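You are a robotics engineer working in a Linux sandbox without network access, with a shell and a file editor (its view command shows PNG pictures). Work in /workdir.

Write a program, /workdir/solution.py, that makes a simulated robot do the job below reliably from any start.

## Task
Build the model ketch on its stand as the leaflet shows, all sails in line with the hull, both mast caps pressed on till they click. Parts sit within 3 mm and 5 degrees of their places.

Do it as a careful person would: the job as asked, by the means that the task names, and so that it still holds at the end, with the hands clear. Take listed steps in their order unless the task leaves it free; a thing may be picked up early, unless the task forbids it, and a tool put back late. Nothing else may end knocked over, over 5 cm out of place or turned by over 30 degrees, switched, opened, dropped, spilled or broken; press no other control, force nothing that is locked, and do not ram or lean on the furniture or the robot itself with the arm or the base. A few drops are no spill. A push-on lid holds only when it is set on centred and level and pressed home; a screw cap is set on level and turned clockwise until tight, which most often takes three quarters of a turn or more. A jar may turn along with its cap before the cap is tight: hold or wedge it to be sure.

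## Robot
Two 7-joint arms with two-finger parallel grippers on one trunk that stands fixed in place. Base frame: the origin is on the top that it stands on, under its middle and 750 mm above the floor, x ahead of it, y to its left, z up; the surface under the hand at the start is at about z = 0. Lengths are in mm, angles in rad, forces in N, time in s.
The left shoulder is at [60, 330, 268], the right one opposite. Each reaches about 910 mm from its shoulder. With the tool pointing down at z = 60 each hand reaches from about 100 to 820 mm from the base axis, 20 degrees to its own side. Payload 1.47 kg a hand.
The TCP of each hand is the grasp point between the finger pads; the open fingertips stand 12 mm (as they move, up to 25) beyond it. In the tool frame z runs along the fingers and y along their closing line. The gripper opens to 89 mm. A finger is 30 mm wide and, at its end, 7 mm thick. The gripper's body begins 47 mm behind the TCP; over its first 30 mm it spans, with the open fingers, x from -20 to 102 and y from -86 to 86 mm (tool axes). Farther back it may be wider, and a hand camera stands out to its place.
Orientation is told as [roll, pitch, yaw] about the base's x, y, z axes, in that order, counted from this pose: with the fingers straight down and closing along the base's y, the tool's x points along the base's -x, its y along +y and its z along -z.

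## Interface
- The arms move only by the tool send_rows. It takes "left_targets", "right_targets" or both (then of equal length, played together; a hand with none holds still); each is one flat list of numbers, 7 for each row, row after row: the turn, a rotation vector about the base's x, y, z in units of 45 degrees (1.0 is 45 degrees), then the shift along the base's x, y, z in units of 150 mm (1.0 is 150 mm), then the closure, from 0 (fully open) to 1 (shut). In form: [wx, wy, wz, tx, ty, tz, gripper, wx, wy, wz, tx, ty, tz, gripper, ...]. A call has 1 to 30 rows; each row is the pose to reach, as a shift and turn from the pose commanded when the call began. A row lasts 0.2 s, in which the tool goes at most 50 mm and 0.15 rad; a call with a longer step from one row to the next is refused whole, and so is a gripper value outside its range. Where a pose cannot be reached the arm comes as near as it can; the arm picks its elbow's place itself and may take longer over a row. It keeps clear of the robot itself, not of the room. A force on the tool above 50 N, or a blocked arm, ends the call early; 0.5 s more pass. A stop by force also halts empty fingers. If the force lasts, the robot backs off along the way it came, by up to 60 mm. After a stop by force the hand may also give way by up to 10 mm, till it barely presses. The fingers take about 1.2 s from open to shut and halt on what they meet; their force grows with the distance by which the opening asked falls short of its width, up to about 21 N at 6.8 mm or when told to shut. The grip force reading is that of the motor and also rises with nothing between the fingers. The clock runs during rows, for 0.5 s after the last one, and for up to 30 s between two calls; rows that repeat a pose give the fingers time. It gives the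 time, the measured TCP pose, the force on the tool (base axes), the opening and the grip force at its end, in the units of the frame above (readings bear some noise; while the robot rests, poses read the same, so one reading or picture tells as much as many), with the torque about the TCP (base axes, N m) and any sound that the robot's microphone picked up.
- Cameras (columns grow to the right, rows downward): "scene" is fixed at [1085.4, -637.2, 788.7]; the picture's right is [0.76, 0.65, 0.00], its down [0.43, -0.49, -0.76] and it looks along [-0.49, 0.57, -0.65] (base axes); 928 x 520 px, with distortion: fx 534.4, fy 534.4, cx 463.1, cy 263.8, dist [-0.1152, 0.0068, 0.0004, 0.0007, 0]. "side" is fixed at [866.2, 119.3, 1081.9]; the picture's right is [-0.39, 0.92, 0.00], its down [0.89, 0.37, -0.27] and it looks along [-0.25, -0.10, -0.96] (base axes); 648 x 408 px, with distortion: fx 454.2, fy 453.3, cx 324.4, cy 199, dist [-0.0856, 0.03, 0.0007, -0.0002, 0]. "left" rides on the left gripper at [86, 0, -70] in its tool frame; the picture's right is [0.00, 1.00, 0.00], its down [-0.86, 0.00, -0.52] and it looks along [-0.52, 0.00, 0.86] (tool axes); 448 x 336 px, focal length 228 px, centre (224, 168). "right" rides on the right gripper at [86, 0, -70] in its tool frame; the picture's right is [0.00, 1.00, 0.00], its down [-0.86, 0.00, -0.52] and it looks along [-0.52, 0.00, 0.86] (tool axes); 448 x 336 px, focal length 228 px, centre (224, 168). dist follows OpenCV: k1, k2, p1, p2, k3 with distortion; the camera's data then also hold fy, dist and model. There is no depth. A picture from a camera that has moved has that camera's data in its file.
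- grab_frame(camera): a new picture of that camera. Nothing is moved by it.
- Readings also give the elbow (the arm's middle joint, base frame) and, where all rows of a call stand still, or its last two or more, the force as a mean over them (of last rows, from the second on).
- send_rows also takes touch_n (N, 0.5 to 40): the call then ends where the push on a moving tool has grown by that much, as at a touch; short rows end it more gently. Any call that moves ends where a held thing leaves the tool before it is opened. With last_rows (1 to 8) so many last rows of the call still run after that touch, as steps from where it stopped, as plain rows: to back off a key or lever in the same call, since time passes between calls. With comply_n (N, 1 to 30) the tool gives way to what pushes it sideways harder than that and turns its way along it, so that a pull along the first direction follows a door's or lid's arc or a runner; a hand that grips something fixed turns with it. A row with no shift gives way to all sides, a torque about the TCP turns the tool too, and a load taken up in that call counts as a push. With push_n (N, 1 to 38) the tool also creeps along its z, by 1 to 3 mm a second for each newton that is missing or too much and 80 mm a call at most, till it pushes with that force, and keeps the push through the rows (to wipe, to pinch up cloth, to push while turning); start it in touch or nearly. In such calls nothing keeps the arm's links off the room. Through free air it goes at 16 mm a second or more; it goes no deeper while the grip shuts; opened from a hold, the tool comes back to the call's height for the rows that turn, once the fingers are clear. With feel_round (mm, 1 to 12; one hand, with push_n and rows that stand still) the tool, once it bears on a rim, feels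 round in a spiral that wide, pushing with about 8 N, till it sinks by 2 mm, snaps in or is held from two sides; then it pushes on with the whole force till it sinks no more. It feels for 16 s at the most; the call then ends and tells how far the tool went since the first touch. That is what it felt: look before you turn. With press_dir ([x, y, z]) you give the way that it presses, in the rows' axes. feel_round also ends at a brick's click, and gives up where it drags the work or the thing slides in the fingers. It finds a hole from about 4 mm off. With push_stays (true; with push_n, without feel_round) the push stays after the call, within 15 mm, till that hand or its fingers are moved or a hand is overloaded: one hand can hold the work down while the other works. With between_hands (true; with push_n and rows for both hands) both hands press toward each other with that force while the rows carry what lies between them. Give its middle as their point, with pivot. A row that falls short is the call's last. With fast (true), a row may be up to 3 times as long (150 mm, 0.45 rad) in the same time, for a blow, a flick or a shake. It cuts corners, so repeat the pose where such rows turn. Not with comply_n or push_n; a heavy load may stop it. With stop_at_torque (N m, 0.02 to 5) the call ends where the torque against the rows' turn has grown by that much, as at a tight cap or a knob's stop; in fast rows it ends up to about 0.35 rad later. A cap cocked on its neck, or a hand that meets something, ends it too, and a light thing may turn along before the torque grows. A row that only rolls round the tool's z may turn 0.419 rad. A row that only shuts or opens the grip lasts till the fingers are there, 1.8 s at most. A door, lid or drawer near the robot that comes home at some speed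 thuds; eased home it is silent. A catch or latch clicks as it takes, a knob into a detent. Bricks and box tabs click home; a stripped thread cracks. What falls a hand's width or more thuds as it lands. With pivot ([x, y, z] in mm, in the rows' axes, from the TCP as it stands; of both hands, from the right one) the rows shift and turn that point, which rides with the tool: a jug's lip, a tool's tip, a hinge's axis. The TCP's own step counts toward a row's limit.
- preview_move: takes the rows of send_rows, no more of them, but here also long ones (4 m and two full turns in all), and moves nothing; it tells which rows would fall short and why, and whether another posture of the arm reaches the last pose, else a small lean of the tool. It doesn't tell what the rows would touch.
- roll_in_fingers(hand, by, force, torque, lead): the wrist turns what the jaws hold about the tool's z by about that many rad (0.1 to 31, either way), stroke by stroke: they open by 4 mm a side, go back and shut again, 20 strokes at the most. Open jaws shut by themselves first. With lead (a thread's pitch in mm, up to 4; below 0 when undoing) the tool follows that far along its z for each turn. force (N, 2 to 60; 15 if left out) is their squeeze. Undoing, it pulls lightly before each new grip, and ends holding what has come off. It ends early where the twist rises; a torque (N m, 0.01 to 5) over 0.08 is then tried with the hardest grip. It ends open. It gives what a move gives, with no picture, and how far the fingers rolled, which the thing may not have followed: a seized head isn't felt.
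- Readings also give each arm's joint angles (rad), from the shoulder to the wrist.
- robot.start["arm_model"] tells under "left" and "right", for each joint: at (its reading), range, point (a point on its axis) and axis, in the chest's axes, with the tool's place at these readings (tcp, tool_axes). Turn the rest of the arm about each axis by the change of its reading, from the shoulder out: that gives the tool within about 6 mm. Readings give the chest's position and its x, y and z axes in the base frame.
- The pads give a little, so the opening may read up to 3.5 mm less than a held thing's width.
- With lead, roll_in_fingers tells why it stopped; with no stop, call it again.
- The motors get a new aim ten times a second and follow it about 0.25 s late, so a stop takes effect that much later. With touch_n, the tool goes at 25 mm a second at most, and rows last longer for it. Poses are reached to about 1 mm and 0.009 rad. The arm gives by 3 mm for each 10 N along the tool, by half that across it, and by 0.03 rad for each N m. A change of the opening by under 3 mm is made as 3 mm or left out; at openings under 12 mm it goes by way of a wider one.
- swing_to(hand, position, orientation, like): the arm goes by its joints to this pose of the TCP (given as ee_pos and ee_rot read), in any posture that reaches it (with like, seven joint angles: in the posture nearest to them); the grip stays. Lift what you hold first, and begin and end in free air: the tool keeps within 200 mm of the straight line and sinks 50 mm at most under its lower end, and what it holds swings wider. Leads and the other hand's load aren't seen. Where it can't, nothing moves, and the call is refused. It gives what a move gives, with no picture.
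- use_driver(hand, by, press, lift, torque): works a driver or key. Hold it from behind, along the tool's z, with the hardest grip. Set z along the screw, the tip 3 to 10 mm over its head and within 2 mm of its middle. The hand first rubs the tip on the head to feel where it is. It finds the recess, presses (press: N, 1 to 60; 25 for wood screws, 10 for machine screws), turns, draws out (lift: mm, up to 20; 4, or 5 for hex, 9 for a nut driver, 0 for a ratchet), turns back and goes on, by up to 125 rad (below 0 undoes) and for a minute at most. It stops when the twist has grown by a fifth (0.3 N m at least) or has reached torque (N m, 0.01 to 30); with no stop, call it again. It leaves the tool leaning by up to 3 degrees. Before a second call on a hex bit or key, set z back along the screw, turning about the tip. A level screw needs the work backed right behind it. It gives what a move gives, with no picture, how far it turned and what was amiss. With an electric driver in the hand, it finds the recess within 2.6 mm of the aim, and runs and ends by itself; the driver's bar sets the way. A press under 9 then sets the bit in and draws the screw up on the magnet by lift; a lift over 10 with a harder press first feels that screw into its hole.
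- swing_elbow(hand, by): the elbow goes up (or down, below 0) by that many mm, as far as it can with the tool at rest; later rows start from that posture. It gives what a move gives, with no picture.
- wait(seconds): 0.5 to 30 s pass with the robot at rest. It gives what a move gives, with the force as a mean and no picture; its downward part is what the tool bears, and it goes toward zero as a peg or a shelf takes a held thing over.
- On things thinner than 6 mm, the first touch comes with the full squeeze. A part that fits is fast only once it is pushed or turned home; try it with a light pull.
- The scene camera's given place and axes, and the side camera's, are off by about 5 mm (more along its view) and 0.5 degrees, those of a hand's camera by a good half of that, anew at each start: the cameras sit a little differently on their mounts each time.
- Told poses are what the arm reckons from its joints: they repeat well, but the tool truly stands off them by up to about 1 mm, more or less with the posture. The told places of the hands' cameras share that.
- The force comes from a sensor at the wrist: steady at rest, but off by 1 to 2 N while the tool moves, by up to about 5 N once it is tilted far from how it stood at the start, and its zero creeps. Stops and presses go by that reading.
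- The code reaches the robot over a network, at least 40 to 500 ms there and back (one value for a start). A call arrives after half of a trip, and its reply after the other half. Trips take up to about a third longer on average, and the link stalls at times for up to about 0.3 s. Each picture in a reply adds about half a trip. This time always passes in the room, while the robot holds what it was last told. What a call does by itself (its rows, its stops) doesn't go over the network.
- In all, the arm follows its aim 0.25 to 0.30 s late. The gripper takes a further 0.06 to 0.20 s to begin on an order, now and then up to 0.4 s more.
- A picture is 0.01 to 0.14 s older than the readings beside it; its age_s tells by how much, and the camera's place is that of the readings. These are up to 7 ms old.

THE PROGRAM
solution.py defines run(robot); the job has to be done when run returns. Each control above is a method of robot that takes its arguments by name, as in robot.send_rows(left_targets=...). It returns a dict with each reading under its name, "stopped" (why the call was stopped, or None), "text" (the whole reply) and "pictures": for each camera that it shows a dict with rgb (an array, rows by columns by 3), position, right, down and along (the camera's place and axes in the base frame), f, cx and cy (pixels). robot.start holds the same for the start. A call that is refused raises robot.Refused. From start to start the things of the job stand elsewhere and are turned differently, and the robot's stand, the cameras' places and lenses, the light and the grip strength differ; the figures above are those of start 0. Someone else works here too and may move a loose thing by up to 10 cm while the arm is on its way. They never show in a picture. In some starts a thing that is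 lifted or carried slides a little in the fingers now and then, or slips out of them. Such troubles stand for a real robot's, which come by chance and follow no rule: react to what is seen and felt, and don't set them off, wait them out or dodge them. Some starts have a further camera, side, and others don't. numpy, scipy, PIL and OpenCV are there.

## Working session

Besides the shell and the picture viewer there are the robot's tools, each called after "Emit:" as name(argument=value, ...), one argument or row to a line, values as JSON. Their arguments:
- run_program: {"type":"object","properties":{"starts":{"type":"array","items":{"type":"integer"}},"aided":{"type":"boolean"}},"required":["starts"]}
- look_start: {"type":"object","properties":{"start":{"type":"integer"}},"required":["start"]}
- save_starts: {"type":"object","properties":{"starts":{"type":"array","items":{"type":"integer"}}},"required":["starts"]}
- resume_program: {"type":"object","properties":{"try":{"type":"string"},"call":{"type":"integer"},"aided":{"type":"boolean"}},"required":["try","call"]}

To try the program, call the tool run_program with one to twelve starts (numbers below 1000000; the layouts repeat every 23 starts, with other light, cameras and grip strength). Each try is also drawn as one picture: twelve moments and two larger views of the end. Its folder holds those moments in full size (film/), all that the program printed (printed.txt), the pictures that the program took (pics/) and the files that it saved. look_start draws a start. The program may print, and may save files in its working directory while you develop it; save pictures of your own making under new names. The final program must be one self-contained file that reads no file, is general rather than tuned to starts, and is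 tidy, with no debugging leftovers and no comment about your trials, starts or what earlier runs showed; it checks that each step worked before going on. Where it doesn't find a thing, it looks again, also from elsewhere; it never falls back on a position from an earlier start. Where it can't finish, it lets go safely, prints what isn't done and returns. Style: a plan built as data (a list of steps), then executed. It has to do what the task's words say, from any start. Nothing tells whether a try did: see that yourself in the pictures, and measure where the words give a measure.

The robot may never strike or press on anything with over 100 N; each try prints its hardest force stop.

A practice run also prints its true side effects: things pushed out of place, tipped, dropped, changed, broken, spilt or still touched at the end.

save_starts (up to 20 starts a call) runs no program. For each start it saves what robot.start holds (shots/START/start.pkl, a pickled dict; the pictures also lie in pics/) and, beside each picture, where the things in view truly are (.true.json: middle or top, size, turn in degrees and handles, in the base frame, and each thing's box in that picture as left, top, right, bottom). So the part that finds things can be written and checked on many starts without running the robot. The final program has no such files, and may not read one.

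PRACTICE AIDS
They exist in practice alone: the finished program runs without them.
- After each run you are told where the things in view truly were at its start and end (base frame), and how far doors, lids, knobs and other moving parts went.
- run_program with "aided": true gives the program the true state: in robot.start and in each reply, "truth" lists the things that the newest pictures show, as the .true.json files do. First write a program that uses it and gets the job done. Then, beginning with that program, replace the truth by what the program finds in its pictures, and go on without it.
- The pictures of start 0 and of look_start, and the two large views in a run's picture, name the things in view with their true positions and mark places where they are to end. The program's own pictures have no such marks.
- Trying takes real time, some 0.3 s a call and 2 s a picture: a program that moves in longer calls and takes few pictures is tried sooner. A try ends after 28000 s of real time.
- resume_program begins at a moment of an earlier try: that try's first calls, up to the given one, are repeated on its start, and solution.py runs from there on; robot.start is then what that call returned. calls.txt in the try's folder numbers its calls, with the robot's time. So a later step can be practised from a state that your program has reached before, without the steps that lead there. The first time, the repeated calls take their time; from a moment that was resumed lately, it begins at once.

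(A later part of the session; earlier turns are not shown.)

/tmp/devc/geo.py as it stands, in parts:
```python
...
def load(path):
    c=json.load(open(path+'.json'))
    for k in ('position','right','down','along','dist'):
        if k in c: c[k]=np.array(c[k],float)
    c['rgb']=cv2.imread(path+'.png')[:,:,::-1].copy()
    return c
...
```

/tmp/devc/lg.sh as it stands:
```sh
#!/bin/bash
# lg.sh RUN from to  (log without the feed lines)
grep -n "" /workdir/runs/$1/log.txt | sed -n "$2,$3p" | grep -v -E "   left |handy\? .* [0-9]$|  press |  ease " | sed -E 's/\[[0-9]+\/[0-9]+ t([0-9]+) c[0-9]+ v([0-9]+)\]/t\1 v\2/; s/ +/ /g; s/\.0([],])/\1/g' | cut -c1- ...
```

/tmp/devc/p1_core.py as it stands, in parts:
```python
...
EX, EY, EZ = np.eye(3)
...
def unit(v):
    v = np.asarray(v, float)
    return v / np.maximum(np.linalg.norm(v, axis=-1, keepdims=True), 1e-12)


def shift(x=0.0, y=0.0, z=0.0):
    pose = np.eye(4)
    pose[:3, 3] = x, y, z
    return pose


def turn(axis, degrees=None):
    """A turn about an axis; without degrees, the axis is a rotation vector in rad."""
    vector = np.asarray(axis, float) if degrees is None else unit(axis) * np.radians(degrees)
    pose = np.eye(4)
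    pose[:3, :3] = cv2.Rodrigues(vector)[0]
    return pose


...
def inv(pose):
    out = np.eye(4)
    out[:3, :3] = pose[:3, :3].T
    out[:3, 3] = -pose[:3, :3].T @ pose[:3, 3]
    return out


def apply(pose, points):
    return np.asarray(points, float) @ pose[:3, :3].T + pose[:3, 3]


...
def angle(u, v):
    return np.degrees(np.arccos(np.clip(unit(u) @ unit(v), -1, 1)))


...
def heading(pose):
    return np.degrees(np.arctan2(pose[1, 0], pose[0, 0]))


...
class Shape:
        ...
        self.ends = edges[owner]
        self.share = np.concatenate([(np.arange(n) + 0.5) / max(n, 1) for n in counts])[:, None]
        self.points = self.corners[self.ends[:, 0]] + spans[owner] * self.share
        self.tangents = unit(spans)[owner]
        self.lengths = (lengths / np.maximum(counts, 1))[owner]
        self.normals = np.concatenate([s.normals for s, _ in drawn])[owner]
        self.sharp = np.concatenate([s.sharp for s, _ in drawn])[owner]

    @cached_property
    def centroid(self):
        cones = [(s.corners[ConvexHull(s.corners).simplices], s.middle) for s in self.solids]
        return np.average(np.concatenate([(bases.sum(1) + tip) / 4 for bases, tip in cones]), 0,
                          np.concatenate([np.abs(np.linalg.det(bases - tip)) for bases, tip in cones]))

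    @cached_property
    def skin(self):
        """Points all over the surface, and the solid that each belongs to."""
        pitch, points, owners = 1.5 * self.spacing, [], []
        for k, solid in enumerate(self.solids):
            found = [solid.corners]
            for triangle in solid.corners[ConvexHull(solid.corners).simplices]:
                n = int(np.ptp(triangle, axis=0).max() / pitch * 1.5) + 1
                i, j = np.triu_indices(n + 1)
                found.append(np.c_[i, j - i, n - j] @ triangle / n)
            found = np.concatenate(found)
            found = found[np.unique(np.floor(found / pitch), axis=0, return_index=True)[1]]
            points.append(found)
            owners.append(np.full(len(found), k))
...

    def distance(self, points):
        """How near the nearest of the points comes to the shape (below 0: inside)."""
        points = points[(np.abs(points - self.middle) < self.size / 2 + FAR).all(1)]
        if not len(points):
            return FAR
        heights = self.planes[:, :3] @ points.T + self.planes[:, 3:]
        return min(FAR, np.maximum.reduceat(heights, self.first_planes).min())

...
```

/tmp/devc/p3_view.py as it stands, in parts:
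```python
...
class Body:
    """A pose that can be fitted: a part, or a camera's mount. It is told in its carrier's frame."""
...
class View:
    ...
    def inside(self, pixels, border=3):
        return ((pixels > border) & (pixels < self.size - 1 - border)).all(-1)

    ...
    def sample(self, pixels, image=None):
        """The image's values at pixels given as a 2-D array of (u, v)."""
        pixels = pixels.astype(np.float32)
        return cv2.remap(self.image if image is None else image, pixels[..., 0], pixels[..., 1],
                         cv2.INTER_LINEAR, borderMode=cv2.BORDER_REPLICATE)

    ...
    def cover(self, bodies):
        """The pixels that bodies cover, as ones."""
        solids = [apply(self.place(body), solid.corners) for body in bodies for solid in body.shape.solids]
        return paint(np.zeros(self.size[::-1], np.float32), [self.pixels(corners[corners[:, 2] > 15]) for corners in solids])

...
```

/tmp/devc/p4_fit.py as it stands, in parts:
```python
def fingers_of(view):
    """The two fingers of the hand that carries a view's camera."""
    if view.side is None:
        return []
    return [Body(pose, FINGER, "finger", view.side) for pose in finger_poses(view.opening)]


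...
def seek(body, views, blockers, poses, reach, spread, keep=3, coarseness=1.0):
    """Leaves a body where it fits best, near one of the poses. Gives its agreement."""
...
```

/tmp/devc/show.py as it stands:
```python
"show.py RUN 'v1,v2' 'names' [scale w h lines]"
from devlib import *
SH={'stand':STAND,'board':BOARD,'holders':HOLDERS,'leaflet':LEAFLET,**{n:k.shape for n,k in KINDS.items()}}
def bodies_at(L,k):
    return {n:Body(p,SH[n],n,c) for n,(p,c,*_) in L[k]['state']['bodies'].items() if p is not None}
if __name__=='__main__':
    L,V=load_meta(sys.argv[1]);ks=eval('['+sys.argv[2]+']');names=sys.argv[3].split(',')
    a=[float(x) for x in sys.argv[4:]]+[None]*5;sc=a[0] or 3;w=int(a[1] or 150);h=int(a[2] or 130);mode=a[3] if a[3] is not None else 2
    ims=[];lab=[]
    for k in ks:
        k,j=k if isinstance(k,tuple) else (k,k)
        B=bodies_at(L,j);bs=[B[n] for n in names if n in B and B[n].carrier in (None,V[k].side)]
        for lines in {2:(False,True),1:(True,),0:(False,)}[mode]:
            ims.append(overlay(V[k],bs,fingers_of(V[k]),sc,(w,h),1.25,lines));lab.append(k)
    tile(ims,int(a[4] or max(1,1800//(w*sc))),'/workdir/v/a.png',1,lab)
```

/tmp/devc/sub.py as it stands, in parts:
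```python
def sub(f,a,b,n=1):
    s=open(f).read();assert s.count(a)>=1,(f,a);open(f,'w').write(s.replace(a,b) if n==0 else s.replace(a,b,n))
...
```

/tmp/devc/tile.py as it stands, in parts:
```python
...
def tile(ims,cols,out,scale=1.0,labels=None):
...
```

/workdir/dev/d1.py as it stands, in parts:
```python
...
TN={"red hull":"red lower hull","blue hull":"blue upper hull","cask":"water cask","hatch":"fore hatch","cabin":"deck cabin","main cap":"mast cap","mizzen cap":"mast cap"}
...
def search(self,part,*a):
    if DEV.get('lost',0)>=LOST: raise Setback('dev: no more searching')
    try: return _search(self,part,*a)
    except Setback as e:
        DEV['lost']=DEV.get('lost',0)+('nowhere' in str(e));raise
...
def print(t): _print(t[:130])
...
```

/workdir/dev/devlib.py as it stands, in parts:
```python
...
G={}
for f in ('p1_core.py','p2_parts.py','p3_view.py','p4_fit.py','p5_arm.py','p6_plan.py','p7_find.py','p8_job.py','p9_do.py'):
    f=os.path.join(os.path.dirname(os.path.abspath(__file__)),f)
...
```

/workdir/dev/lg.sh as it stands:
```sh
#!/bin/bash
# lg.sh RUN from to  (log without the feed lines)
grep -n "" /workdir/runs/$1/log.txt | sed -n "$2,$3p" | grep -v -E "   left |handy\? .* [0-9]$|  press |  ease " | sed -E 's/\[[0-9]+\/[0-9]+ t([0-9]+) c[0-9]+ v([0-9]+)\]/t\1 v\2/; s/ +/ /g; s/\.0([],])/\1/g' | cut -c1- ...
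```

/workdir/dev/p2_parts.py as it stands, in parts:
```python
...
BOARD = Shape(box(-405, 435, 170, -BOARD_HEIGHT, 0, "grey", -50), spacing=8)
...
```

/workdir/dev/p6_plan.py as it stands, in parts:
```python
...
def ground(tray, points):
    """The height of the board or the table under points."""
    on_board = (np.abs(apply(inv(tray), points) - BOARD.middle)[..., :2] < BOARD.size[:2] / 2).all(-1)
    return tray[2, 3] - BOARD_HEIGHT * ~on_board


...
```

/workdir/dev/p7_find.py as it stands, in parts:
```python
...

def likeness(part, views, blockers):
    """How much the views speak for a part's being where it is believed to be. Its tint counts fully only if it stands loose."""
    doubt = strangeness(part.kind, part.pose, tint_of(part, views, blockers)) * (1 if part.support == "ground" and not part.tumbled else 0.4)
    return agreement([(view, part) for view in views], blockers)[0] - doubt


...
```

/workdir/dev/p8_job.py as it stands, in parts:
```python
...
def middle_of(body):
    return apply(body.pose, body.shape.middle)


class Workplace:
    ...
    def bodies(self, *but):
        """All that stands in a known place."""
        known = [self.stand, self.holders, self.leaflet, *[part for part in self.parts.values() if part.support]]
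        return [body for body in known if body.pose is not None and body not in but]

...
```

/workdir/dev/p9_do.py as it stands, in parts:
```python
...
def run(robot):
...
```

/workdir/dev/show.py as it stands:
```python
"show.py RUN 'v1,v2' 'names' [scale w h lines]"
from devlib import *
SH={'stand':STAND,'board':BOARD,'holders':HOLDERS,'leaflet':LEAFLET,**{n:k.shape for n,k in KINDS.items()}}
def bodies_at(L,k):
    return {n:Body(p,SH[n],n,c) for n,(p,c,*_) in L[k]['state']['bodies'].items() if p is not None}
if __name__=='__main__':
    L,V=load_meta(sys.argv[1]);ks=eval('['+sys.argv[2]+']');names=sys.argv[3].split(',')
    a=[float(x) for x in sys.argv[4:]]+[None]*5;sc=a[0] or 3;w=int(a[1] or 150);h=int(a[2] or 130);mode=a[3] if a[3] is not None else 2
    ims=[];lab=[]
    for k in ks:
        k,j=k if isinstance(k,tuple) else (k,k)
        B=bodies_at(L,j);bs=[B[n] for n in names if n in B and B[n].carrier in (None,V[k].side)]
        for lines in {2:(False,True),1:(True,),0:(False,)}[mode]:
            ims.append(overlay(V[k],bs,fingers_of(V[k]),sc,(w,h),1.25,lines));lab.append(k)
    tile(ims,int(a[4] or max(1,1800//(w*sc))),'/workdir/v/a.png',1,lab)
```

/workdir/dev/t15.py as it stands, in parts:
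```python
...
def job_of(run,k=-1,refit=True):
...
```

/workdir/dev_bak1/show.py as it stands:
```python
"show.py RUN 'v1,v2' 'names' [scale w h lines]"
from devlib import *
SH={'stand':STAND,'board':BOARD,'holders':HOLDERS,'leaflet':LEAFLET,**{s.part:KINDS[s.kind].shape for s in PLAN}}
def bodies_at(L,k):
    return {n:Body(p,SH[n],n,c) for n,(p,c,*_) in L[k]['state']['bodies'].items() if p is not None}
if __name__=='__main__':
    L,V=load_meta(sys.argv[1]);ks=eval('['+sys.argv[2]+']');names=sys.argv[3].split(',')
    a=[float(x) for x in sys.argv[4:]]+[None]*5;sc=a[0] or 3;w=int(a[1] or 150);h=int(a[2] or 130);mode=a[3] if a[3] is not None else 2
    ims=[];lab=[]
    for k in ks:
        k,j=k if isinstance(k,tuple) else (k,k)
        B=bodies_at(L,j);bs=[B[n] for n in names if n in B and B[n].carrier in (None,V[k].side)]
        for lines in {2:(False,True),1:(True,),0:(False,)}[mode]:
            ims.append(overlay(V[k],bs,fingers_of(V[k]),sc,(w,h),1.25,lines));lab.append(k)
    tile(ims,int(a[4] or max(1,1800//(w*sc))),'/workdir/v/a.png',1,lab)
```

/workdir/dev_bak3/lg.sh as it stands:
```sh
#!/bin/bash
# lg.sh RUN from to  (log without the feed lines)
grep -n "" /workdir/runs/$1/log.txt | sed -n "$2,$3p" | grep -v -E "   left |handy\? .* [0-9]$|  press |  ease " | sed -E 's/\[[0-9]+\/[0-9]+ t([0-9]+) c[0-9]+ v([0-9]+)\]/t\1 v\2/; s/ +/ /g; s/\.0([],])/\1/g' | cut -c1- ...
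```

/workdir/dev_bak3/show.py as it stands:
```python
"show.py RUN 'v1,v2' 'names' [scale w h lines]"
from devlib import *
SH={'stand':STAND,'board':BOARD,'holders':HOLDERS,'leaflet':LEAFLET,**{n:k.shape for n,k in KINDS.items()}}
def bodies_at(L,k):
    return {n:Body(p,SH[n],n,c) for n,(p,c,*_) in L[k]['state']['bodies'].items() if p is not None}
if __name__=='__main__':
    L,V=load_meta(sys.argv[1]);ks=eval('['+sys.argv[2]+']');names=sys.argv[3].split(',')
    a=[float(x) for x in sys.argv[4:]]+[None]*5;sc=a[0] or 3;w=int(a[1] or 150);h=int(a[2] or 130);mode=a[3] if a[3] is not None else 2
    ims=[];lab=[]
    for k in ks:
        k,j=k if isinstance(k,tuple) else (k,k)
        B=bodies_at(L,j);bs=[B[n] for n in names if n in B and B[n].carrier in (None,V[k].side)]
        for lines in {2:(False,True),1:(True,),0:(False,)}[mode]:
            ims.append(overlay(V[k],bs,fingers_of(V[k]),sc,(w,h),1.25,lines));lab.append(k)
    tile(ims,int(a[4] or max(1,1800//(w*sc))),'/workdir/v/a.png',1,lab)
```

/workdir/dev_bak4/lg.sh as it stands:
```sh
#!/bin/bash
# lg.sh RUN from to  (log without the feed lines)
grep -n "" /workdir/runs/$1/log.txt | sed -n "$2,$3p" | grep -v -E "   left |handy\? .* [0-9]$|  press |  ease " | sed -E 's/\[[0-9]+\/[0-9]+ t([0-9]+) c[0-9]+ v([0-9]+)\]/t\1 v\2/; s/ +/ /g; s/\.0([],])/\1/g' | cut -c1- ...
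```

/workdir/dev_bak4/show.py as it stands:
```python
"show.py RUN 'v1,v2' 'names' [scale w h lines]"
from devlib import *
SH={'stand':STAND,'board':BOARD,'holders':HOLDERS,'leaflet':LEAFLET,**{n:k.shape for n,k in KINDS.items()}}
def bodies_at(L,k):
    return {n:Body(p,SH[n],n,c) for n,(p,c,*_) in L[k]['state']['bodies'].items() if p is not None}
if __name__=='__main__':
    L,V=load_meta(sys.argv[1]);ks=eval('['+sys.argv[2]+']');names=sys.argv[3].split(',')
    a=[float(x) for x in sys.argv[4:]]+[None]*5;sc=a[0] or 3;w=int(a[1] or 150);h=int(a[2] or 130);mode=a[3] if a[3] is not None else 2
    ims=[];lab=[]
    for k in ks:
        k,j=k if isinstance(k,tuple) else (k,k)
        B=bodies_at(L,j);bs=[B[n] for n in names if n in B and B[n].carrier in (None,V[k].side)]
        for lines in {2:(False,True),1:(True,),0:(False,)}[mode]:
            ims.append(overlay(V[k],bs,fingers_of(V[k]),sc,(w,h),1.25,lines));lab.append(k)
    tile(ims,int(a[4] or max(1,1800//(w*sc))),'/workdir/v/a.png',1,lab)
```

```bash
cd /workdir/dev; python - <<'E'
from sub import sub,cut
sub('p1_core.py','    def distance(self, points):\n        """How near the nearest','''    @cached_property
    def facets(self):
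        """Points strewn evenly over the surface, and the normal at each."""
        hulls, dice = [ConvexHull(solid.corners) for solid in self.solids], np.random.default_rng(0)
        triangles = np.concatenate([hull.points[hull.simplices] for hull in hulls])
        areas = np.linalg.norm(np.cross(triangles[:, 1] - triangles[:, 0], triangles[:, 2] - triangles[:, 0]), axis=1)
        chosen = np.searchsorted(np.cumsum(areas), (np.arange(160) + 0.5) / 160 * areas.sum())
        points = (triangles[chosen] * dice.dirichlet((1, 1, 1), 160)[..., None]).sum(1)
        return points, np.concatenate([hull.equations[:, :3] for hull in hulls])[chosen]

    def distance(self, points):
        """How near the nearest''')
sub('p7_find.py','def likeness(','''class Swarm:
    """Finds a part that may lean at any angle: many poses close in on the pixels that have its tints and edges."""

    def __init__(self, kind, views, known, tray):
        self.shape, self.views, self.tray, self.dice = kind.shape, views, tray, np.random.default_rng()
        self.layers = []
        for view in views:
            tints, board = view.tints()[..., 1:], view.cover([Body(tray, BOARD)]) > 0
            free = 1 - cv2.dilate(view.cover([*known, *fingers_of(view)]), np.ones((3, 3)))
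            table = np.median(tints[~board & (free > 0)], 0) if (free[~board] > 0).any() else 0
            strange = np.linalg.norm(tints - table * ~board[..., None], axis=2)
            unlike = np.linalg.norm(tints[:, :, None] - kind.tints[:, 1:], axis=3).min(2)
            self.layers.append(np.float32((strange - unlike) / (strange + unlike + 0.05) * free))

    def tinted(self, view, layer, points):
        """How much points, given in a camera's frame, show in the part's tints rather than in those of the ground."""
        pixels = view.pixels(points)
        return view.sample(pixels, layer) * view.inside(pixels)

    def scores(self, turns, middles, blur):
        shape, total = self.shape, 0
        spots, normals = (np.float32(values) for values in (shape.facets[0] - shape.centroid, shape.facets[1]))
        edges = np.arange(0, len(shape.points), 1 + len(shape.points) // 150)
        points, tangents, sides = (np.float32(values[edges]) for values in (shape.points - shape.centroid, shape.tangents, shape.normals))
        for view, layer in zip(self.views, self.layers):
            axes = np.float32(turns.transpose(0, 2, 1) @ view.pose[:3, :3])
            places = np.float32(apply(inv(view.pose), middles))[:, None]
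            eyes = np.float32(unit(-places @ axes.transpose(0, 2, 1))[:, 0])
            total += 2 * (self.tinted(view, layer, spots @ axes + places) * (eyes @ normals.T).clip(0)).mean(1)
            front, back = (eyes @ sides[:, k].T > 0 for k in (0, 1))
            pixels = view.pixels(points @ axes + places)
            along = view.pixels((points + tangents) @ axes + places) - pixels
            du, dv = along[..., 0], along[..., 1]
            lengths = np.hypot(du, dv) + 1e-6
            shown = ((front != back) | front & shape.sharp[edges]) * view.inside(pixels)
            grain = view.sample(pixels, view.grain(blur))
            support = (grain[..., 0] * (dv * dv - du * du) - grain[..., 1] * 2 * du * dv) / lengths
            total += 0.5 * (support * shown).sum(1) / ((lengths * shown).sum(1) + 5)
        low = (turns[:, 2] @ spots.T).min(1) + middles[:, 2] - ground(self.tray, middles)
        return total / len(self.views) - 0.02 * (-3 - low).clip(0) - 0.002 * (low - 10).clip(0)

    def settle(self, middles):
        """The best pose that a swarm finds, starting with the part's centroid at the given points."""
        turns = Rotation.random(len(middles), self.dice).as_matrix()
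        for step, blur, count in ((1, 3, 1200), (0.6, 3, 700), (0.35, 2, 400), (0.2, 1.5, 200), (0.1, 1.0, 100)):
            scores = self.scores(turns, middles, blur)
            for _ in range(10):
                sizes = step * self.dice.uniform(0.2, 1, (len(middles), 1))
                other_turns = Rotation.from_rotvec(self.dice.normal(0, 0.45, middles.shape) * sizes).as_matrix() @ turns
                other_middles = middles + self.dice.normal(0, 0.12 * self.shape.radius + 2, middles.shape) * sizes
                others = self.scores(other_turns, other_middles, blur)
                better = others > scores
                turns[better], middles[better], scores[better] = other_turns[better], other_middles[better], others[better]
                best = np.argsort(-scores)[np.arange(count) % int(0.7 * count)]
                turns, middles, scores = turns[best], middles[best], scores[best]
        return shift(*middles[0]) @ turn(Rotation.from_matrix(turns[0]).as_rotvec()) @ shift(*-self.shape.centroid)

    def guesses(self, centre, reach, count):
        """Poses with the part's centroid in a box round a point. Each is begun away from where the earlier ones ended."""
        spots = centre + self.dice.uniform(-1, 1, (200, 300, 3)) * reach
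        votes = sum(self.tinted(view, layer, apply(inv(view.pose), spots)) for view, layer in zip(self.views, self.layers)).ravel()
        spots = spots.reshape(-1, 3)
        votes[spots[:, 2] < ground(self.tray, spots)] = -np.inf
        for _ in range(count):
            pose = self.settle(self.dice.choice(spots[np.argsort(-votes)[:600]], 2000))
            votes -= 0.2 * len(self.views) * (np.linalg.norm(spots - apply(pose, self.shape.centroid), axis=1) < 0.5 * self.shape.radius)
            yield pose


def likeness(''')
E
cat > t50.py <<'E'
"roam test"
from t15 import *
import devlib
def case(run,n,ks,state,reach,centre=None):
    job=job_of(run,state);p=job.parts[n];views=[job.views[k] for k in ks];known=job.bodies(p);t=job.L[ks[-1]]['truth'][TN.get(n,n)]
    p.support,p.tumbled,p.carrier='ground',True,None;c=np.array(t['centre'],float);t0=time.time();row=[]
    sw=Swarm(p.kind,views,known,job.board.pose)
    for pose in sw.guesses(np.r_[c[:2]+(30,-20),50] if reach[0]>60 else c+(5,-5,5),reach,3):
        s0=sw.scores(pose[None,:3,:3],apply(pose,p.shape.centroid)[None],1.0)[0]
        seek(p,views,known,[pose],(4,4,4),(4,4,4,6,6,6))
        row.append('%.2f>%.2f d%.0f hd%.0f t%.0f'%(s0,likeness(p,views,known),np.linalg.norm(middle_of(p)-c),heading(p.pose),angle(p.pose[:3,2],EZ)))
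    print(run[4:],n,len(ks),'true',t['yaw'],t['tilt'],'|',' | '.join(row),'%.0fs'%(time.time()-t0),flush=True)
    return sw
if __name__=='__main__':
  W=(150,150,60);N=(40,40,40);ims=[]
  for a in [('033_start63','foresail',range(216,221),220,W),('033_start63','foresail',(214,215),220,N),('033_start64','small sail',range(153,156),155,W),('033_start64','small sail',(156,157),155,N),
    ('033_start65','topsail',range(194,197),196,W),('033_start65','topsail',(192,193),196,N),('033_start58','topsail',range(206,210),209,W),('033_start58','topsail',(210,211),209,N)]:
    sw=case(*a);ims.append(cv2.resize(np.uint8(np.dstack([sw.layers[1]*127+128]*3)),None,fx=.6,fy=.6))
  tile(ims,4,'/workdir/v/a.png',1,list(range(8)))
E
python t50.py
```

```text
start63 foresail 5 true 91.0 14 | 0.28>0.64 d0 hd91 t13 | 0.28>0.64 d0 hd91 t13 | 0.28>0.64 d0 hd91 t13 11s
start63 foresail 2 true 91.0 14 | 0.28>0.66 d1 hd91 t14 | 0.28>0.66 d1 hd91 t14 | 0.28>0.66 d1 hd91 t14 4s
start64 small sail 3 true 115.0 56 | 0.60>0.71 d1 hd115 t55 | 0.60>0.71 d1 hd115 t55 | 0.60>0.71 d1 hd115 t55 7s
start64 small sail 2 true 115.0 56 | 0.65>0.78 d1 hd114 t55 | 0.65>0.78 d1 hd114 t55 | 0.65>0.78 d1 hd114 t55 5s
start65 topsail 3 true 68.0 1 | 0.32>0.65 d2 hd69 t0 | 0.32>0.65 d2 hd69 t0 | 0.32>0.65 d2 hd69 t0 7s
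start65 topsail 2 true 68.0 1 | 0.27>0.72 d1 hd69 t1 | 0.23>0.50 d8 hd69 t175 | 0.13>0.19 d37 hd-96 t21 5s
start58 topsail 4 true -56.0 90 | 0.17>0.23 d54 hd147 t93 | 0.11>0.23 d231 hd-91 t74 | 0.12>0.24 d197 hd87 t147 9s
start58 topsail 2 true -56.0 90 | 0.34>0.69 d1 hd-56 t91 | 0.34>0.69 d1 hd-56 t91 | 0.34>0.69 d1 hd-56 t91 4s
```

View /workdir/v/a.png

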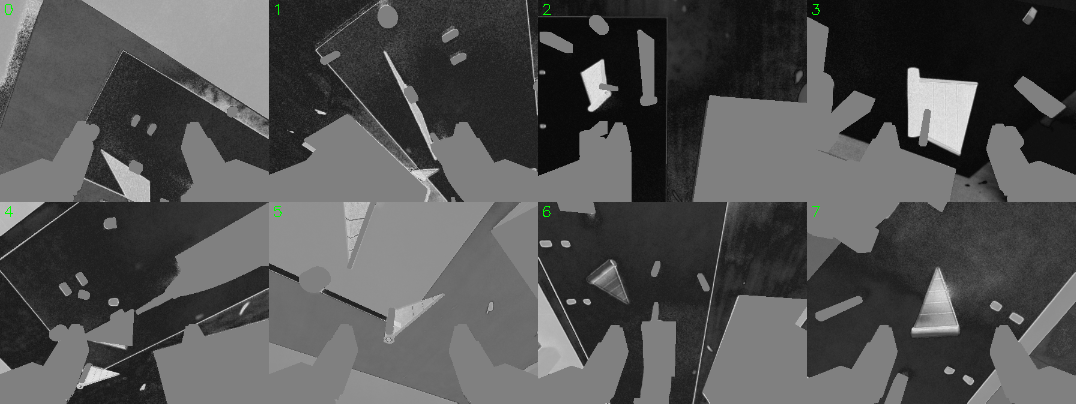

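```bash
cd /workdir/dev; python - <<'E'
import re,glob,collections,numpy as np
D=collections.defaultdict(list)
for f in glob.glob('../runs/03[0-3]_*/log.txt'):
    cur=None
    for l in open(f):
        m=re.search(r'examined (.*?) (holder|ground|seat) \d views (-?[\d.]+).* at \[(.*?)\].*TRUE \[(.*?)\]',l)
        if m and 'cap' not in m[1]:
            d=np.linalg.norm(np.array(m[4].split(),float)-np.array(m[5].split(','),float))
            if d<5: D[m[1],m[2]].append(float(m[3]))
        m=re.search(r'take (.*?) (left|right) cost',l)
        if m: cur=m[1]
        m=re.search(r'hover (-?[\d.]+)',l)
        if m: D[cur,'hover'].append(float(m[1]))
        m=re.search(r'held \[ ?(-?[\d.]+)',l)
        if m: D[cur,'held'].append(float(m[1]))
for n in dict.fromkeys(k[0] for k in sorted(D)):
    print(n.ljust(11),*['%s %s'%(s,np.percentile(D[n,s],(0,10,50)).round(2)) for s in ('holder','ground','hover','held','seat') if D[n,s]])
E
./lg.sh 033_start63 1 3000 150 | grep -E "take|hover|SETBACK|HEARD|STOPP|handy" | awk '/foresail slipped/{f=1} f' | head -14 | cut -d: -f2-; python - <<'E'
import sys;sys.path.insert(0,'/workdir/dev')
import pickle
f=open('/workdir/runs/033_start63/meta.pks','rb');k=0;last=None
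try:
  while 1:
    e=pickle.load(f);t=e['truth'].get('topsail');c=t and (t['centre'],t['yaw'],t['tilt'])
    if c and (not last or abs(c[0][0]-last[0][0])+abs(c[0][2]-last[0][2])>5): print(k,c);last=c
    k+=1
except EOFError: pass
E
```

```text
blue hull   ground [0.5  0.55 0.57] hover [0.55 0.61 0.66] held [0.05 0.5  0.69] seat [0.56 0.6  0.62]
bowsprit    holder [0.65 0.67 0.68] hover [0.64 0.65 0.67] held [0.53 0.57 0.62] seat [0.42 0.46 0.59]
cabin       ground [0.34 0.47 0.55] hover [-0.05  0.42  0.52] held [0.41 0.49 0.62] seat [0.36 0.38 0.5 ]
cask        ground [0.52 0.56 0.62] hover [0.47 0.53 0.57] held [0.22 0.29 0.43] seat [0.28 0.3  0.36]
dinghy      ground [0.39 0.53 0.66] hover [0.52 0.58 0.66] held [0.2  0.44 0.52] seat [0.48 0.49 0.54]
foresail    holder [0.59 0.61 0.65] hover [-0.04  0.09  0.7 ] held [0.55 0.58 0.66] seat [0.57 0.59 0.63]
hatch       ground [0.55 0.56 0.6 ] hover [0.5  0.55 0.6 ] held [0.14 0.51 0.62] seat [0.3  0.33 0.55]
large sail  holder [0.71 0.71 0.75] hover [0.67 0.7  0.75] held [0.32 0.48 0.7 ] seat [0.59 0.59 0.64]
lifebuoy    ground [0.48 0.51 0.54] hover [0.37 0.43 0.48] held [-0.01  0.37  0.47] seat [0.24 0.34 0.54]
long mast   holder [0.62 0.64 0.65] ground [0.82 0.82 0.82] hover [0.5  0.52 0.6 ] held [0.47 0.52 0.63] seat [0.53 0.55 0.7 ]
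main cap    hover [0.42 0.48 0.52] held [0.29 0.33 0.41]
mizzen cap  hover [0.39 0.46 0.5 ] held [0.13 0.3  0.4 ]
red hull    ground [0.8  0.82 0.84] hover [0.03 0.24 0.85] held [0.01 0.22 0.84] seat [0.78 0.83 0.85]
rudder      holder [0.61 0.62 0.64] hover [0.62 0.62 0.66] held [0.52 0.55 0.62] seat [0.47 0.5  0.61]
short mast  holder [0.51 0.55 0.58] hover [0.53 0.56 0.59] held [0.45 0.48 0.53] seat [0.45 0.48 0.5 ]
small sail  holder [0.67 0.69 0.72] hover [0.04 0.2  0.76] held [0.64 0.66 0.7 ] seat [0.58 0.63 0.65]
topsail     holder [0.65 0.67 0.71] ground [0.66 0.66 0.68] hover [0.57 0.58 0.64] held [0.4  0.42 0.6 ] seat [0.63 0.63 0.67]
t1590 v212 SETBACK the foresail slipped out
t2112 v282 handy? foresail None
t2176 v293 take foresail left cost 9.7 tilt 27 grasp [ 0. -23.1 10.9] z [-0. 0.79 -0.61] x [-0. 0.61 0.79] open 34
t2186 v294 hover 0.06 at [679.8 197.9 31.7] hd 133.0 tilt 77.6 TRUE [448, 199, 87] 91.0 13
t2186 v294 SETBACK the foresail is not where it was
t2293 v307 handy? foresail None
t2374 v319 take foresail left cost 9.9 tilt 32 grasp [ 0. -23.1 10.9] z [-0. 0.79 -0.61] x [ 0. -0.61 -0.79] open 34
t2386 v320 hover -0.04 at [679.9 199.9 32.6] hd 132.8 tilt 81.3 TRUE [448, 199, 87] 91.0 13
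t2386 v320 SETBACK the foresail is not where it was
t2653 v351 handy? foresail None
t2725 v362 SETBACK no grasp serves for the foresail
t2940 v392 handy? foresail None
t3005 v404 SETBACK no grasp serves for the foresail
t3250 v434 handy? foresail None
0 ([360.0, 256.0, 42.0], 90.0, 1)
200 ([359.0, 255.0, 105.0], 89.0, 3)
201 ([422.0, -112.0, 317.0], 90.0, 3)
202 ([450.0, -112.0, 308.0], 90.0, 3)
203 ([450.0, -111.0, 298.0], 90.0, 3)
204 ([346.0, -118.0, 15.0], -161.0, 87)
241 ([350.0, -120.0, 12.0], -166.0, 90)
```

```bash
cd /workdir/dev; sed -E 's/\[[0-9]+\/[0-9]+ t([0-9]+) c[0-9]+ v([0-9]+)\]/t\1 v\2/; s/ +/ /g; s/\.0([],])/\1/g' ../runs/033_start63/log.txt | awk '/== fit topsail/{f=1} /== fit foresail/{f=0} f' | cut -c1-150 | head -50; python show.py 033_start63 '201,202,203' 'topsail,long mast' 1.3 448 336 1 3
```

```text
t1461 v195 == fit topsail
t1479 v197 examined topsail holder 2 views 0.72 (0.73) at [360.3 256.3 41.9] hd 90.2 tilt 1.0 TRUE [360, 256, 41] 90.0 1
t1479 v197 take topsail left cost 1.9 tilt 1 grasp [ 0. 0. 64.] z [ 0. 0. -1.] x [-1. 0. 0.] open 31.6
t1490 v198 hover 0.77 at [359.8 256. 41.9] hd 90.1 tilt 1.0 TRUE [360, 256, 41] 90.0 1
t1496 v199 gripped 13.6 force [-0.3 -0.5 -0.1]
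t1501 v201 held [0.43 0.17] gain [ 0.13 -0.08] opening 13.6 moved [-0.1 0.9 0.2] [-1.3 -0.2 0.9] force [-0.3 -0.8 -0.8]
t1506 v202 held [0.45 0.17] gain [ 0.07 -0.05] opening 13.6 moved [0.1 0.3 0.3] [-0.6 -0.1 1.4] force [-0.4 -0.4 -0.6]
t1506 v202 seat 0.53 0.53 0.00 moved [-0.5 -0.1 -0. ] [ 0.1 -0.2 -0. ]
t1508 v203 held [0.53 0.17] gain [ 0.03 -0.09] opening 13.6 moved [0. 0.4 0.4] [-0.2 -0.2 0.9] force [-0.5 -0.5 -0.4]
t1508 v203 seat 0.42 0.16 0.16 moved [ 0. -0. -0.1] [-0. 0. 0.]
t1511 v204 held [0.52 0.16] gain [ 0.05 -0.06] opening 13.6 moved [-0.6 0.4 -0.1] [-0.6 -0.3 1.1] force [-0.6 -0.5 -0.5]
t1511 v204 seat 0.37 0.16 0.37 moved [-0.1 -0.1 -0. ] [-0. 0. -0.]
t1521 v204 left 25.4 against 0.7 across [ 0. -1.1 -0. ] aside [-0. -0.1 -0. ] None
t1522 v204 left 21.3 against 0.8 across [ 0.2 -0.3 -0. ] aside [-0. -0.4 -0. ] stop
t1523 v204 left 21.2 against 3.0 across [ 0.1 -0.8 -0. ] aside [ 0. -0.5 -0. ] None
t1525 v204 left 21.3 against 1.1 across [ 0.2 -0.1 -0. ] aside [ 0.1 -0.9 -0. ] None
t1526 v204 left 21.1 against 3.6 across [-0.1 0.1 0. ] aside [ 0.1 -0.9 -0. ] None
t1526 v204 fed True short 21.1 rel [-1.4 -0.2 21.1]
t1539 v206 seat 0.33 0.31 0.32 moved [-0.3 0.5 -0.2] [-0.1 -0.3 -0. ]
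t1539 v206 examined topsail seat 2 views 0.23 (0.47) at [ 452.9 -108.9 234.4] hd 97.4 tilt 2.1 TRUE [346, -118, 15] -161.0 87
t1539 v206 error topsail [-0.7 0.4 -1.1] 1.4 [-1.3 0.4 6.9]
```

View /workdir/v/a.png

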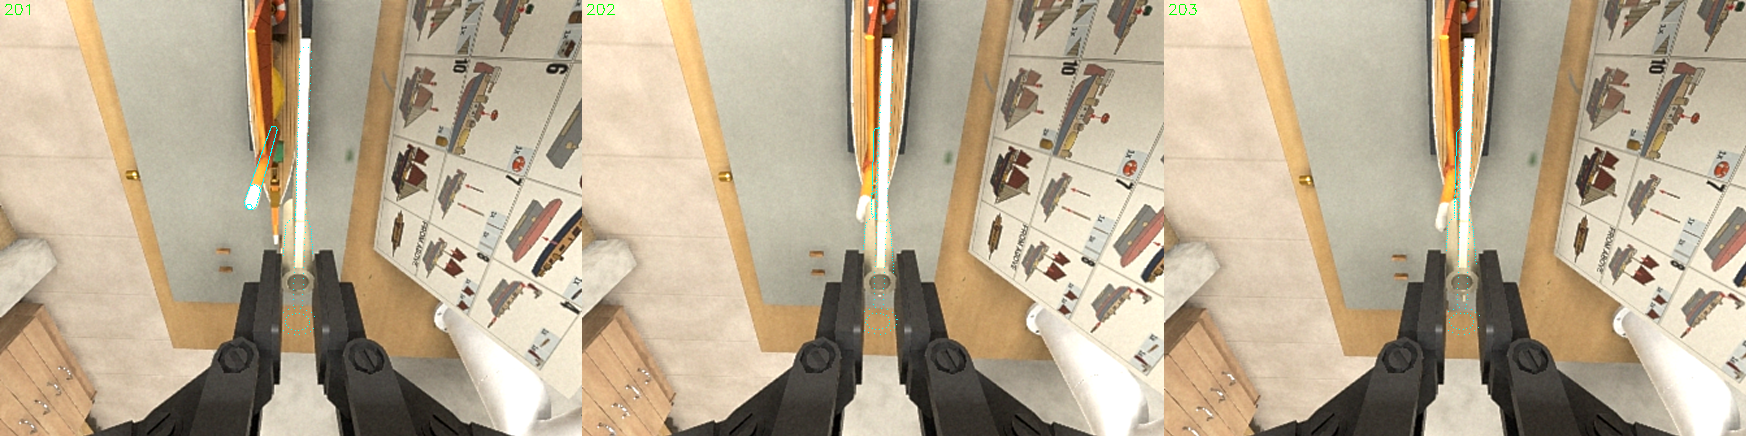

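```bash
cd /workdir; wc -l dev/p*.py; cat dev/p1_core.py
```

```text
   250 dev/p1_core.py
   200 dev/p2_parts.py
   175 dev/p3_view.py
   110 dev/p4_fit.py
   155 dev/p5_arm.py
   377 dev/p6_plan.py
   301 dev/p7_find.py
   404 dev/p8_job.py
   473 dev/p9_do.py
  2445 total
"""Builds the model ketch on its stand, step by step as the leaflet shows."""
import itertools
import operator
from contextlib import suppress
from dataclasses import dataclass, field, replace
from functools import cache, cached_property

import cv2
import numpy as np
from scipy.spatial import ConvexHull, cKDTree
from scipy.spatial.transform import Rotation

# ---------------------------------------------------------------- frames (mm, 4 x 4 poses)

EX, EY, EZ = np.eye(3)
TOOL_DOWN = np.diag([-1.0, 1.0, -1.0, 1.0])
FAR = 20.0  # clearances are not told apart beyond this


def unit(v):
    v = np.asarray(v, float)
    return v / np.maximum(np.linalg.norm(v, axis=-1, keepdims=True), 1e-12)


def shift(x=0.0, y=0.0, z=0.0):
    pose = np.eye(4)
    pose[:3, 3] = x, y, z
    return pose


def turn(axis, degrees=None):
    """A turn about an axis; without degrees, the axis is a rotation vector in rad."""
    vector = np.asarray(axis, float) if degrees is None else unit(axis) * np.radians(degrees)
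    pose = np.eye(4)
    pose[:3, :3] = cv2.Rodrigues(vector)[0]
    return pose


def twist(d):
    """The pose for a shift (mm) and a rotation vector (degrees)."""
    return shift(*d[:3]) @ turn(np.radians(d[3:6]))


def inv(pose):
    out = np.eye(4)
    out[:3, :3] = pose[:3, :3].T
    out[:3, 3] = -pose[:3, :3].T @ pose[:3, 3]
    return out


def apply(pose, points):
    return np.asarray(points, float) @ pose[:3, :3].T + pose[:3, 3]


def rotvec(pose):
    return Rotation.from_matrix(pose[:3, :3]).as_rotvec()


def gap(a, b):
    """How far two poses are apart: mm and degrees."""
    return np.linalg.norm(a[:3, 3] - b[:3, 3]), np.degrees(np.linalg.norm(rotvec(inv(a) @ b)))


def angle(u, v):
    return np.degrees(np.arccos(np.clip(unit(u) @ unit(v), -1, 1)))


def between(a, b, s):
    pose = turn(rotvec(b @ inv(a)) * s) @ a
    pose[:3, 3] = a[:3, 3] + (b[:3, 3] - a[:3, 3]) * s
    return pose


def align(u, v):
    """The least turn that takes direction u to direction v."""
    axis = np.cross(unit(u), unit(v))
    if np.linalg.norm(axis) < 1e-6:
        axis = np.cross(u, EX if abs(unit(u)[0]) < 0.9 else EY)
    return turn(axis, angle(u, v))


def about(point, rotation):
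    return shift(*point) @ rotation @ shift(*-np.asarray(point, float))


def heading(pose):
    return np.degrees(np.arctan2(pose[1, 0], pose[0, 0]))


def flat(pose, z):
    """A pose made level, at a height."""
    return shift(*pose[:2, 3], z) @ turn(EZ, heading(pose))


# ---------------------------------------------------------------- shapes

class Solid:
    """A convex body lofted through rings of corners. A flat one (one ring) is a mere outline."""

    def __init__(self, rings, colour=None, drawn=True, creased=True):
        rings = np.asarray(rings, float)
        self.colour, self.drawn = colour, drawn
        self.corners = rings.reshape(-1, 3)
        count, size = rings.shape[:2]
        ring, step = np.arange(size), (np.arange(size) + 1) % size
        ends = [unit(np.cross(r - r.mean(0), r[step] - r.mean(0)).sum(0)) for r in (rings[0], rings[-1])]
        if count == 1:
            self.planes = None
            self.edges = np.c_[ring, step]
            self.normals = np.tile(ends[0], (size, 2, 1))
            self.sharp = np.ones(size, bool)
            return
        hand = np.sign(ends[0] @ (rings[-1].mean(0) - rings[0].mean(0)))
        sides = hand * unit(np.cross(rings[1:, step] - rings[:-1], rings[1:] - rings[:-1, step]))
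        bands = np.concatenate([np.tile(-hand * ends[0], (1, size, 1)), sides, np.tile(hand * ends[1], (1, size, 1))])
        edges = [np.c_[ring, step] + k * size for k in range(count)]
        normals = [np.stack([bands[k], bands[k + 1]], 1) for k in range(count)]
        edges += [np.c_[ring, ring + size] + k * size for k in range(count - 1)]
        normals += [np.stack([sides[k], sides[k, ring - 1]], 1) for k in range(count - 1)]
        self.edges, self.normals = np.concatenate(edges), np.concatenate(normals)
        self.sharp = creased & ((self.normals[:, 0] * self.normals[:, 1]).sum(1) < 0.6)
        self.planes = np.unique(ConvexHull(self.corners).equations.round(4), axis=0)
        self.middle = (self.corners.min(0) + self.corners.max(0)) / 2
        self.radius = np.linalg.norm(self.corners - self.middle, axis=1).max()

    def depth(self, points):
        """How far points lie inside (below 0: at least so far outside)."""
        return -(points @ self.planes[:, :3].T + self.planes[:, 3]).max(1)

    def hides(self, eye, points, slack):
        """Which of the points this body hides from the eye."""
        rays = points - eye
        along = np.clip(rays @ (self.middle - eye) / (rays * rays).sum(1), 0, 1)
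        near = np.flatnonzero(np.linalg.norm(eye + rays * along[:, None] - self.middle, axis=1) < self.radius + 3)
        hidden = np.zeros(len(points), bool)
        if len(near):
            rate = rays[near] @ self.planes[:, :3].T
            rate[rate == 0] = 1e-9
            cut = -(self.planes[:, :3] @ eye + self.planes[:, 3] + slack) / rate
            enter = np.where(rate < 0, cut, 0).max(1)
            hidden[near] = enter < np.where(rate > 0, cut, 1).min(1).clip(max=1)
        return hidden


def rectangle(x0, x1, y0, y1, z):
    return [(x0, y0, z), (x1, y0, z), (x1, y1, z), (x0, y1, z)]


def circle(x, y, z, radius, corners=20):
    a = np.linspace(0, 2 * np.pi, corners, endpoint=False)
    radius = radius * 2 / (1 + np.cos(np.pi / corners))
    return np.c_[x + radius * np.cos(a), y + radius * np.sin(a), np.full(corners, z)]


def box(x0, x1, half, z0, z1, colour, y=0.0, **more):
    return Solid([rectangle(x0, x1, y - half, y + half, z) for z in (z0, z1)], colour, **more)


def lathe(x, profile, colour, y=0.0, pose=np.eye(4), **more):
    """A round body from pairs of height and radius."""
    return Solid([apply(pose, circle(x, y, z, r)) for z, r in profile], colour, **more)


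def plate(outline, half, colour, **more):
    """A plate in the plane y = 0 from pairs of x and z."""
    return Solid([[(x, y, z) for x, z in outline] for y in (-half, half)], colour, **more)


def mark(outline):
    return Solid([outline])


class Shape:
    """A rigid thing made of solids, with sample points on its edges and on its skin."""

    def __init__(self, *solids, spacing=2.0):
        self.solids, self.spacing = [s for s in solids if s.planes is not None], spacing
        self.planes = np.concatenate([s.planes for s in self.solids])
        self.first_planes = np.cumsum([0] + [len(s.planes) for s in self.solids[:-1]])
        self.corners = np.concatenate([s.corners for s in solids])
        low, high = self.corners.min(0), self.corners.max(0)
        self.middle, self.size = (low + high) / 2, high - low
        self.radius = np.linalg.norm(self.corners - self.middle, axis=1).max()
        starts = np.cumsum([0] + [len(s.corners) for s in solids])
        drawn = [(s, start) for s, start in zip(solids, starts) if s.drawn]
        edges = np.concatenate([s.edges + start for s, start in drawn])
        spans = self.corners[edges[:, 1]] - self.corners[edges[:, 0]]
        lengths = np.linalg.norm(spans, axis=1)
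        counts = np.where(lengths > 0.3, np.maximum(1, np.round(lengths / spacing)), 0).astype(int)
        owner = np.repeat(np.arange(len(edges)), counts)
        self.ends = edges[owner]
        self.share = np.concatenate([(np.arange(n) + 0.5) / max(n, 1) for n in counts])[:, None]
        self.points = self.corners[self.ends[:, 0]] + spans[owner] * self.share
        self.tangents = unit(spans)[owner]
        self.lengths = (lengths / np.maximum(counts, 1))[owner]
        self.normals = np.concatenate([s.normals for s, _ in drawn])[owner]
        self.sharp = np.concatenate([s.sharp for s, _ in drawn])[owner]

    @cached_property
    def centroid(self):
        cones = [(s.corners[ConvexHull(s.corners).simplices], s.middle) for s in self.solids]
        return np.average(np.concatenate([(bases.sum(1) + tip) / 4 for bases, tip in cones]), 0,
                          np.concatenate([np.abs(np.linalg.det(bases - tip)) for bases, tip in cones]))

    @cached_property
    def skin(self):
        """Points all over the surface, and the solid that each belongs to."""
        pitch, points, owners = 1.5 * self.spacing, [], []
        for k, solid in enumerate(self.solids):
            found = [solid.corners]
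            for triangle in solid.corners[ConvexHull(solid.corners).simplices]:
                n = int(np.ptp(triangle, axis=0).max() / pitch * 1.5) + 1
                i, j = np.triu_indices(n + 1)
                found.append(np.c_[i, j - i, n - j] @ triangle / n)
            found = np.concatenate(found)
            found = found[np.unique(np.floor(found / pitch), axis=0, return_index=True)[1]]
            points.append(found)
            owners.append(np.full(len(found), k))
        return np.concatenate(points), np.concatenate(owners)

    @cached_property
    def facets(self):
        """Points strewn evenly over the surface, and the normal at each."""
        hulls, dice = [ConvexHull(solid.corners) for solid in self.solids], np.random.default_rng(0)
        triangles = np.concatenate([hull.points[hull.simplices] for hull in hulls])
        areas = np.linalg.norm(np.cross(triangles[:, 1] - triangles[:, 0], triangles[:, 2] - triangles[:, 0]), axis=1)
        chosen = np.searchsorted(np.cumsum(areas), (np.arange(160) + 0.5) / 160 * areas.sum())
        points = (triangles[chosen] * dice.dirichlet((1, 1, 1), 160)[..., None]).sum(1)
        return points, np.concatenate([hull.equations[:, :3] for hull in hulls])[chosen]

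    def distance(self, points):
        """How near the nearest of the points comes to the shape (below 0: inside)."""
        points = points[(np.abs(points - self.middle) < self.size / 2 + FAR).all(1)]
        if not len(points):
            return FAR
        heights = self.planes[:, :3] @ points.T + self.planes[:, 3:]
        return min(FAR, np.maximum.reduceat(heights, self.first_planes).min())

    def hides(self, eye, points, slack):
        hidden = np.zeros(len(points), bool)
        for solid in self.solids:
            rest = np.flatnonzero(~hidden)
            hidden[rest] = solid.hides(eye, points[rest], slack)
        return hidden

    def outline(self, eye):
        """The edge samples that an eye at this place (in the shape's frame) sees."""
        facing = np.einsum("nij,nj->ni", self.normals, eye - self.points) > 0
        index = np.flatnonzero((facing[:, 0] != facing[:, 1]) | (self.sharp & facing[:, 0]))
        return index[~self.hides(eye, self.points[index], 0.12)]
```

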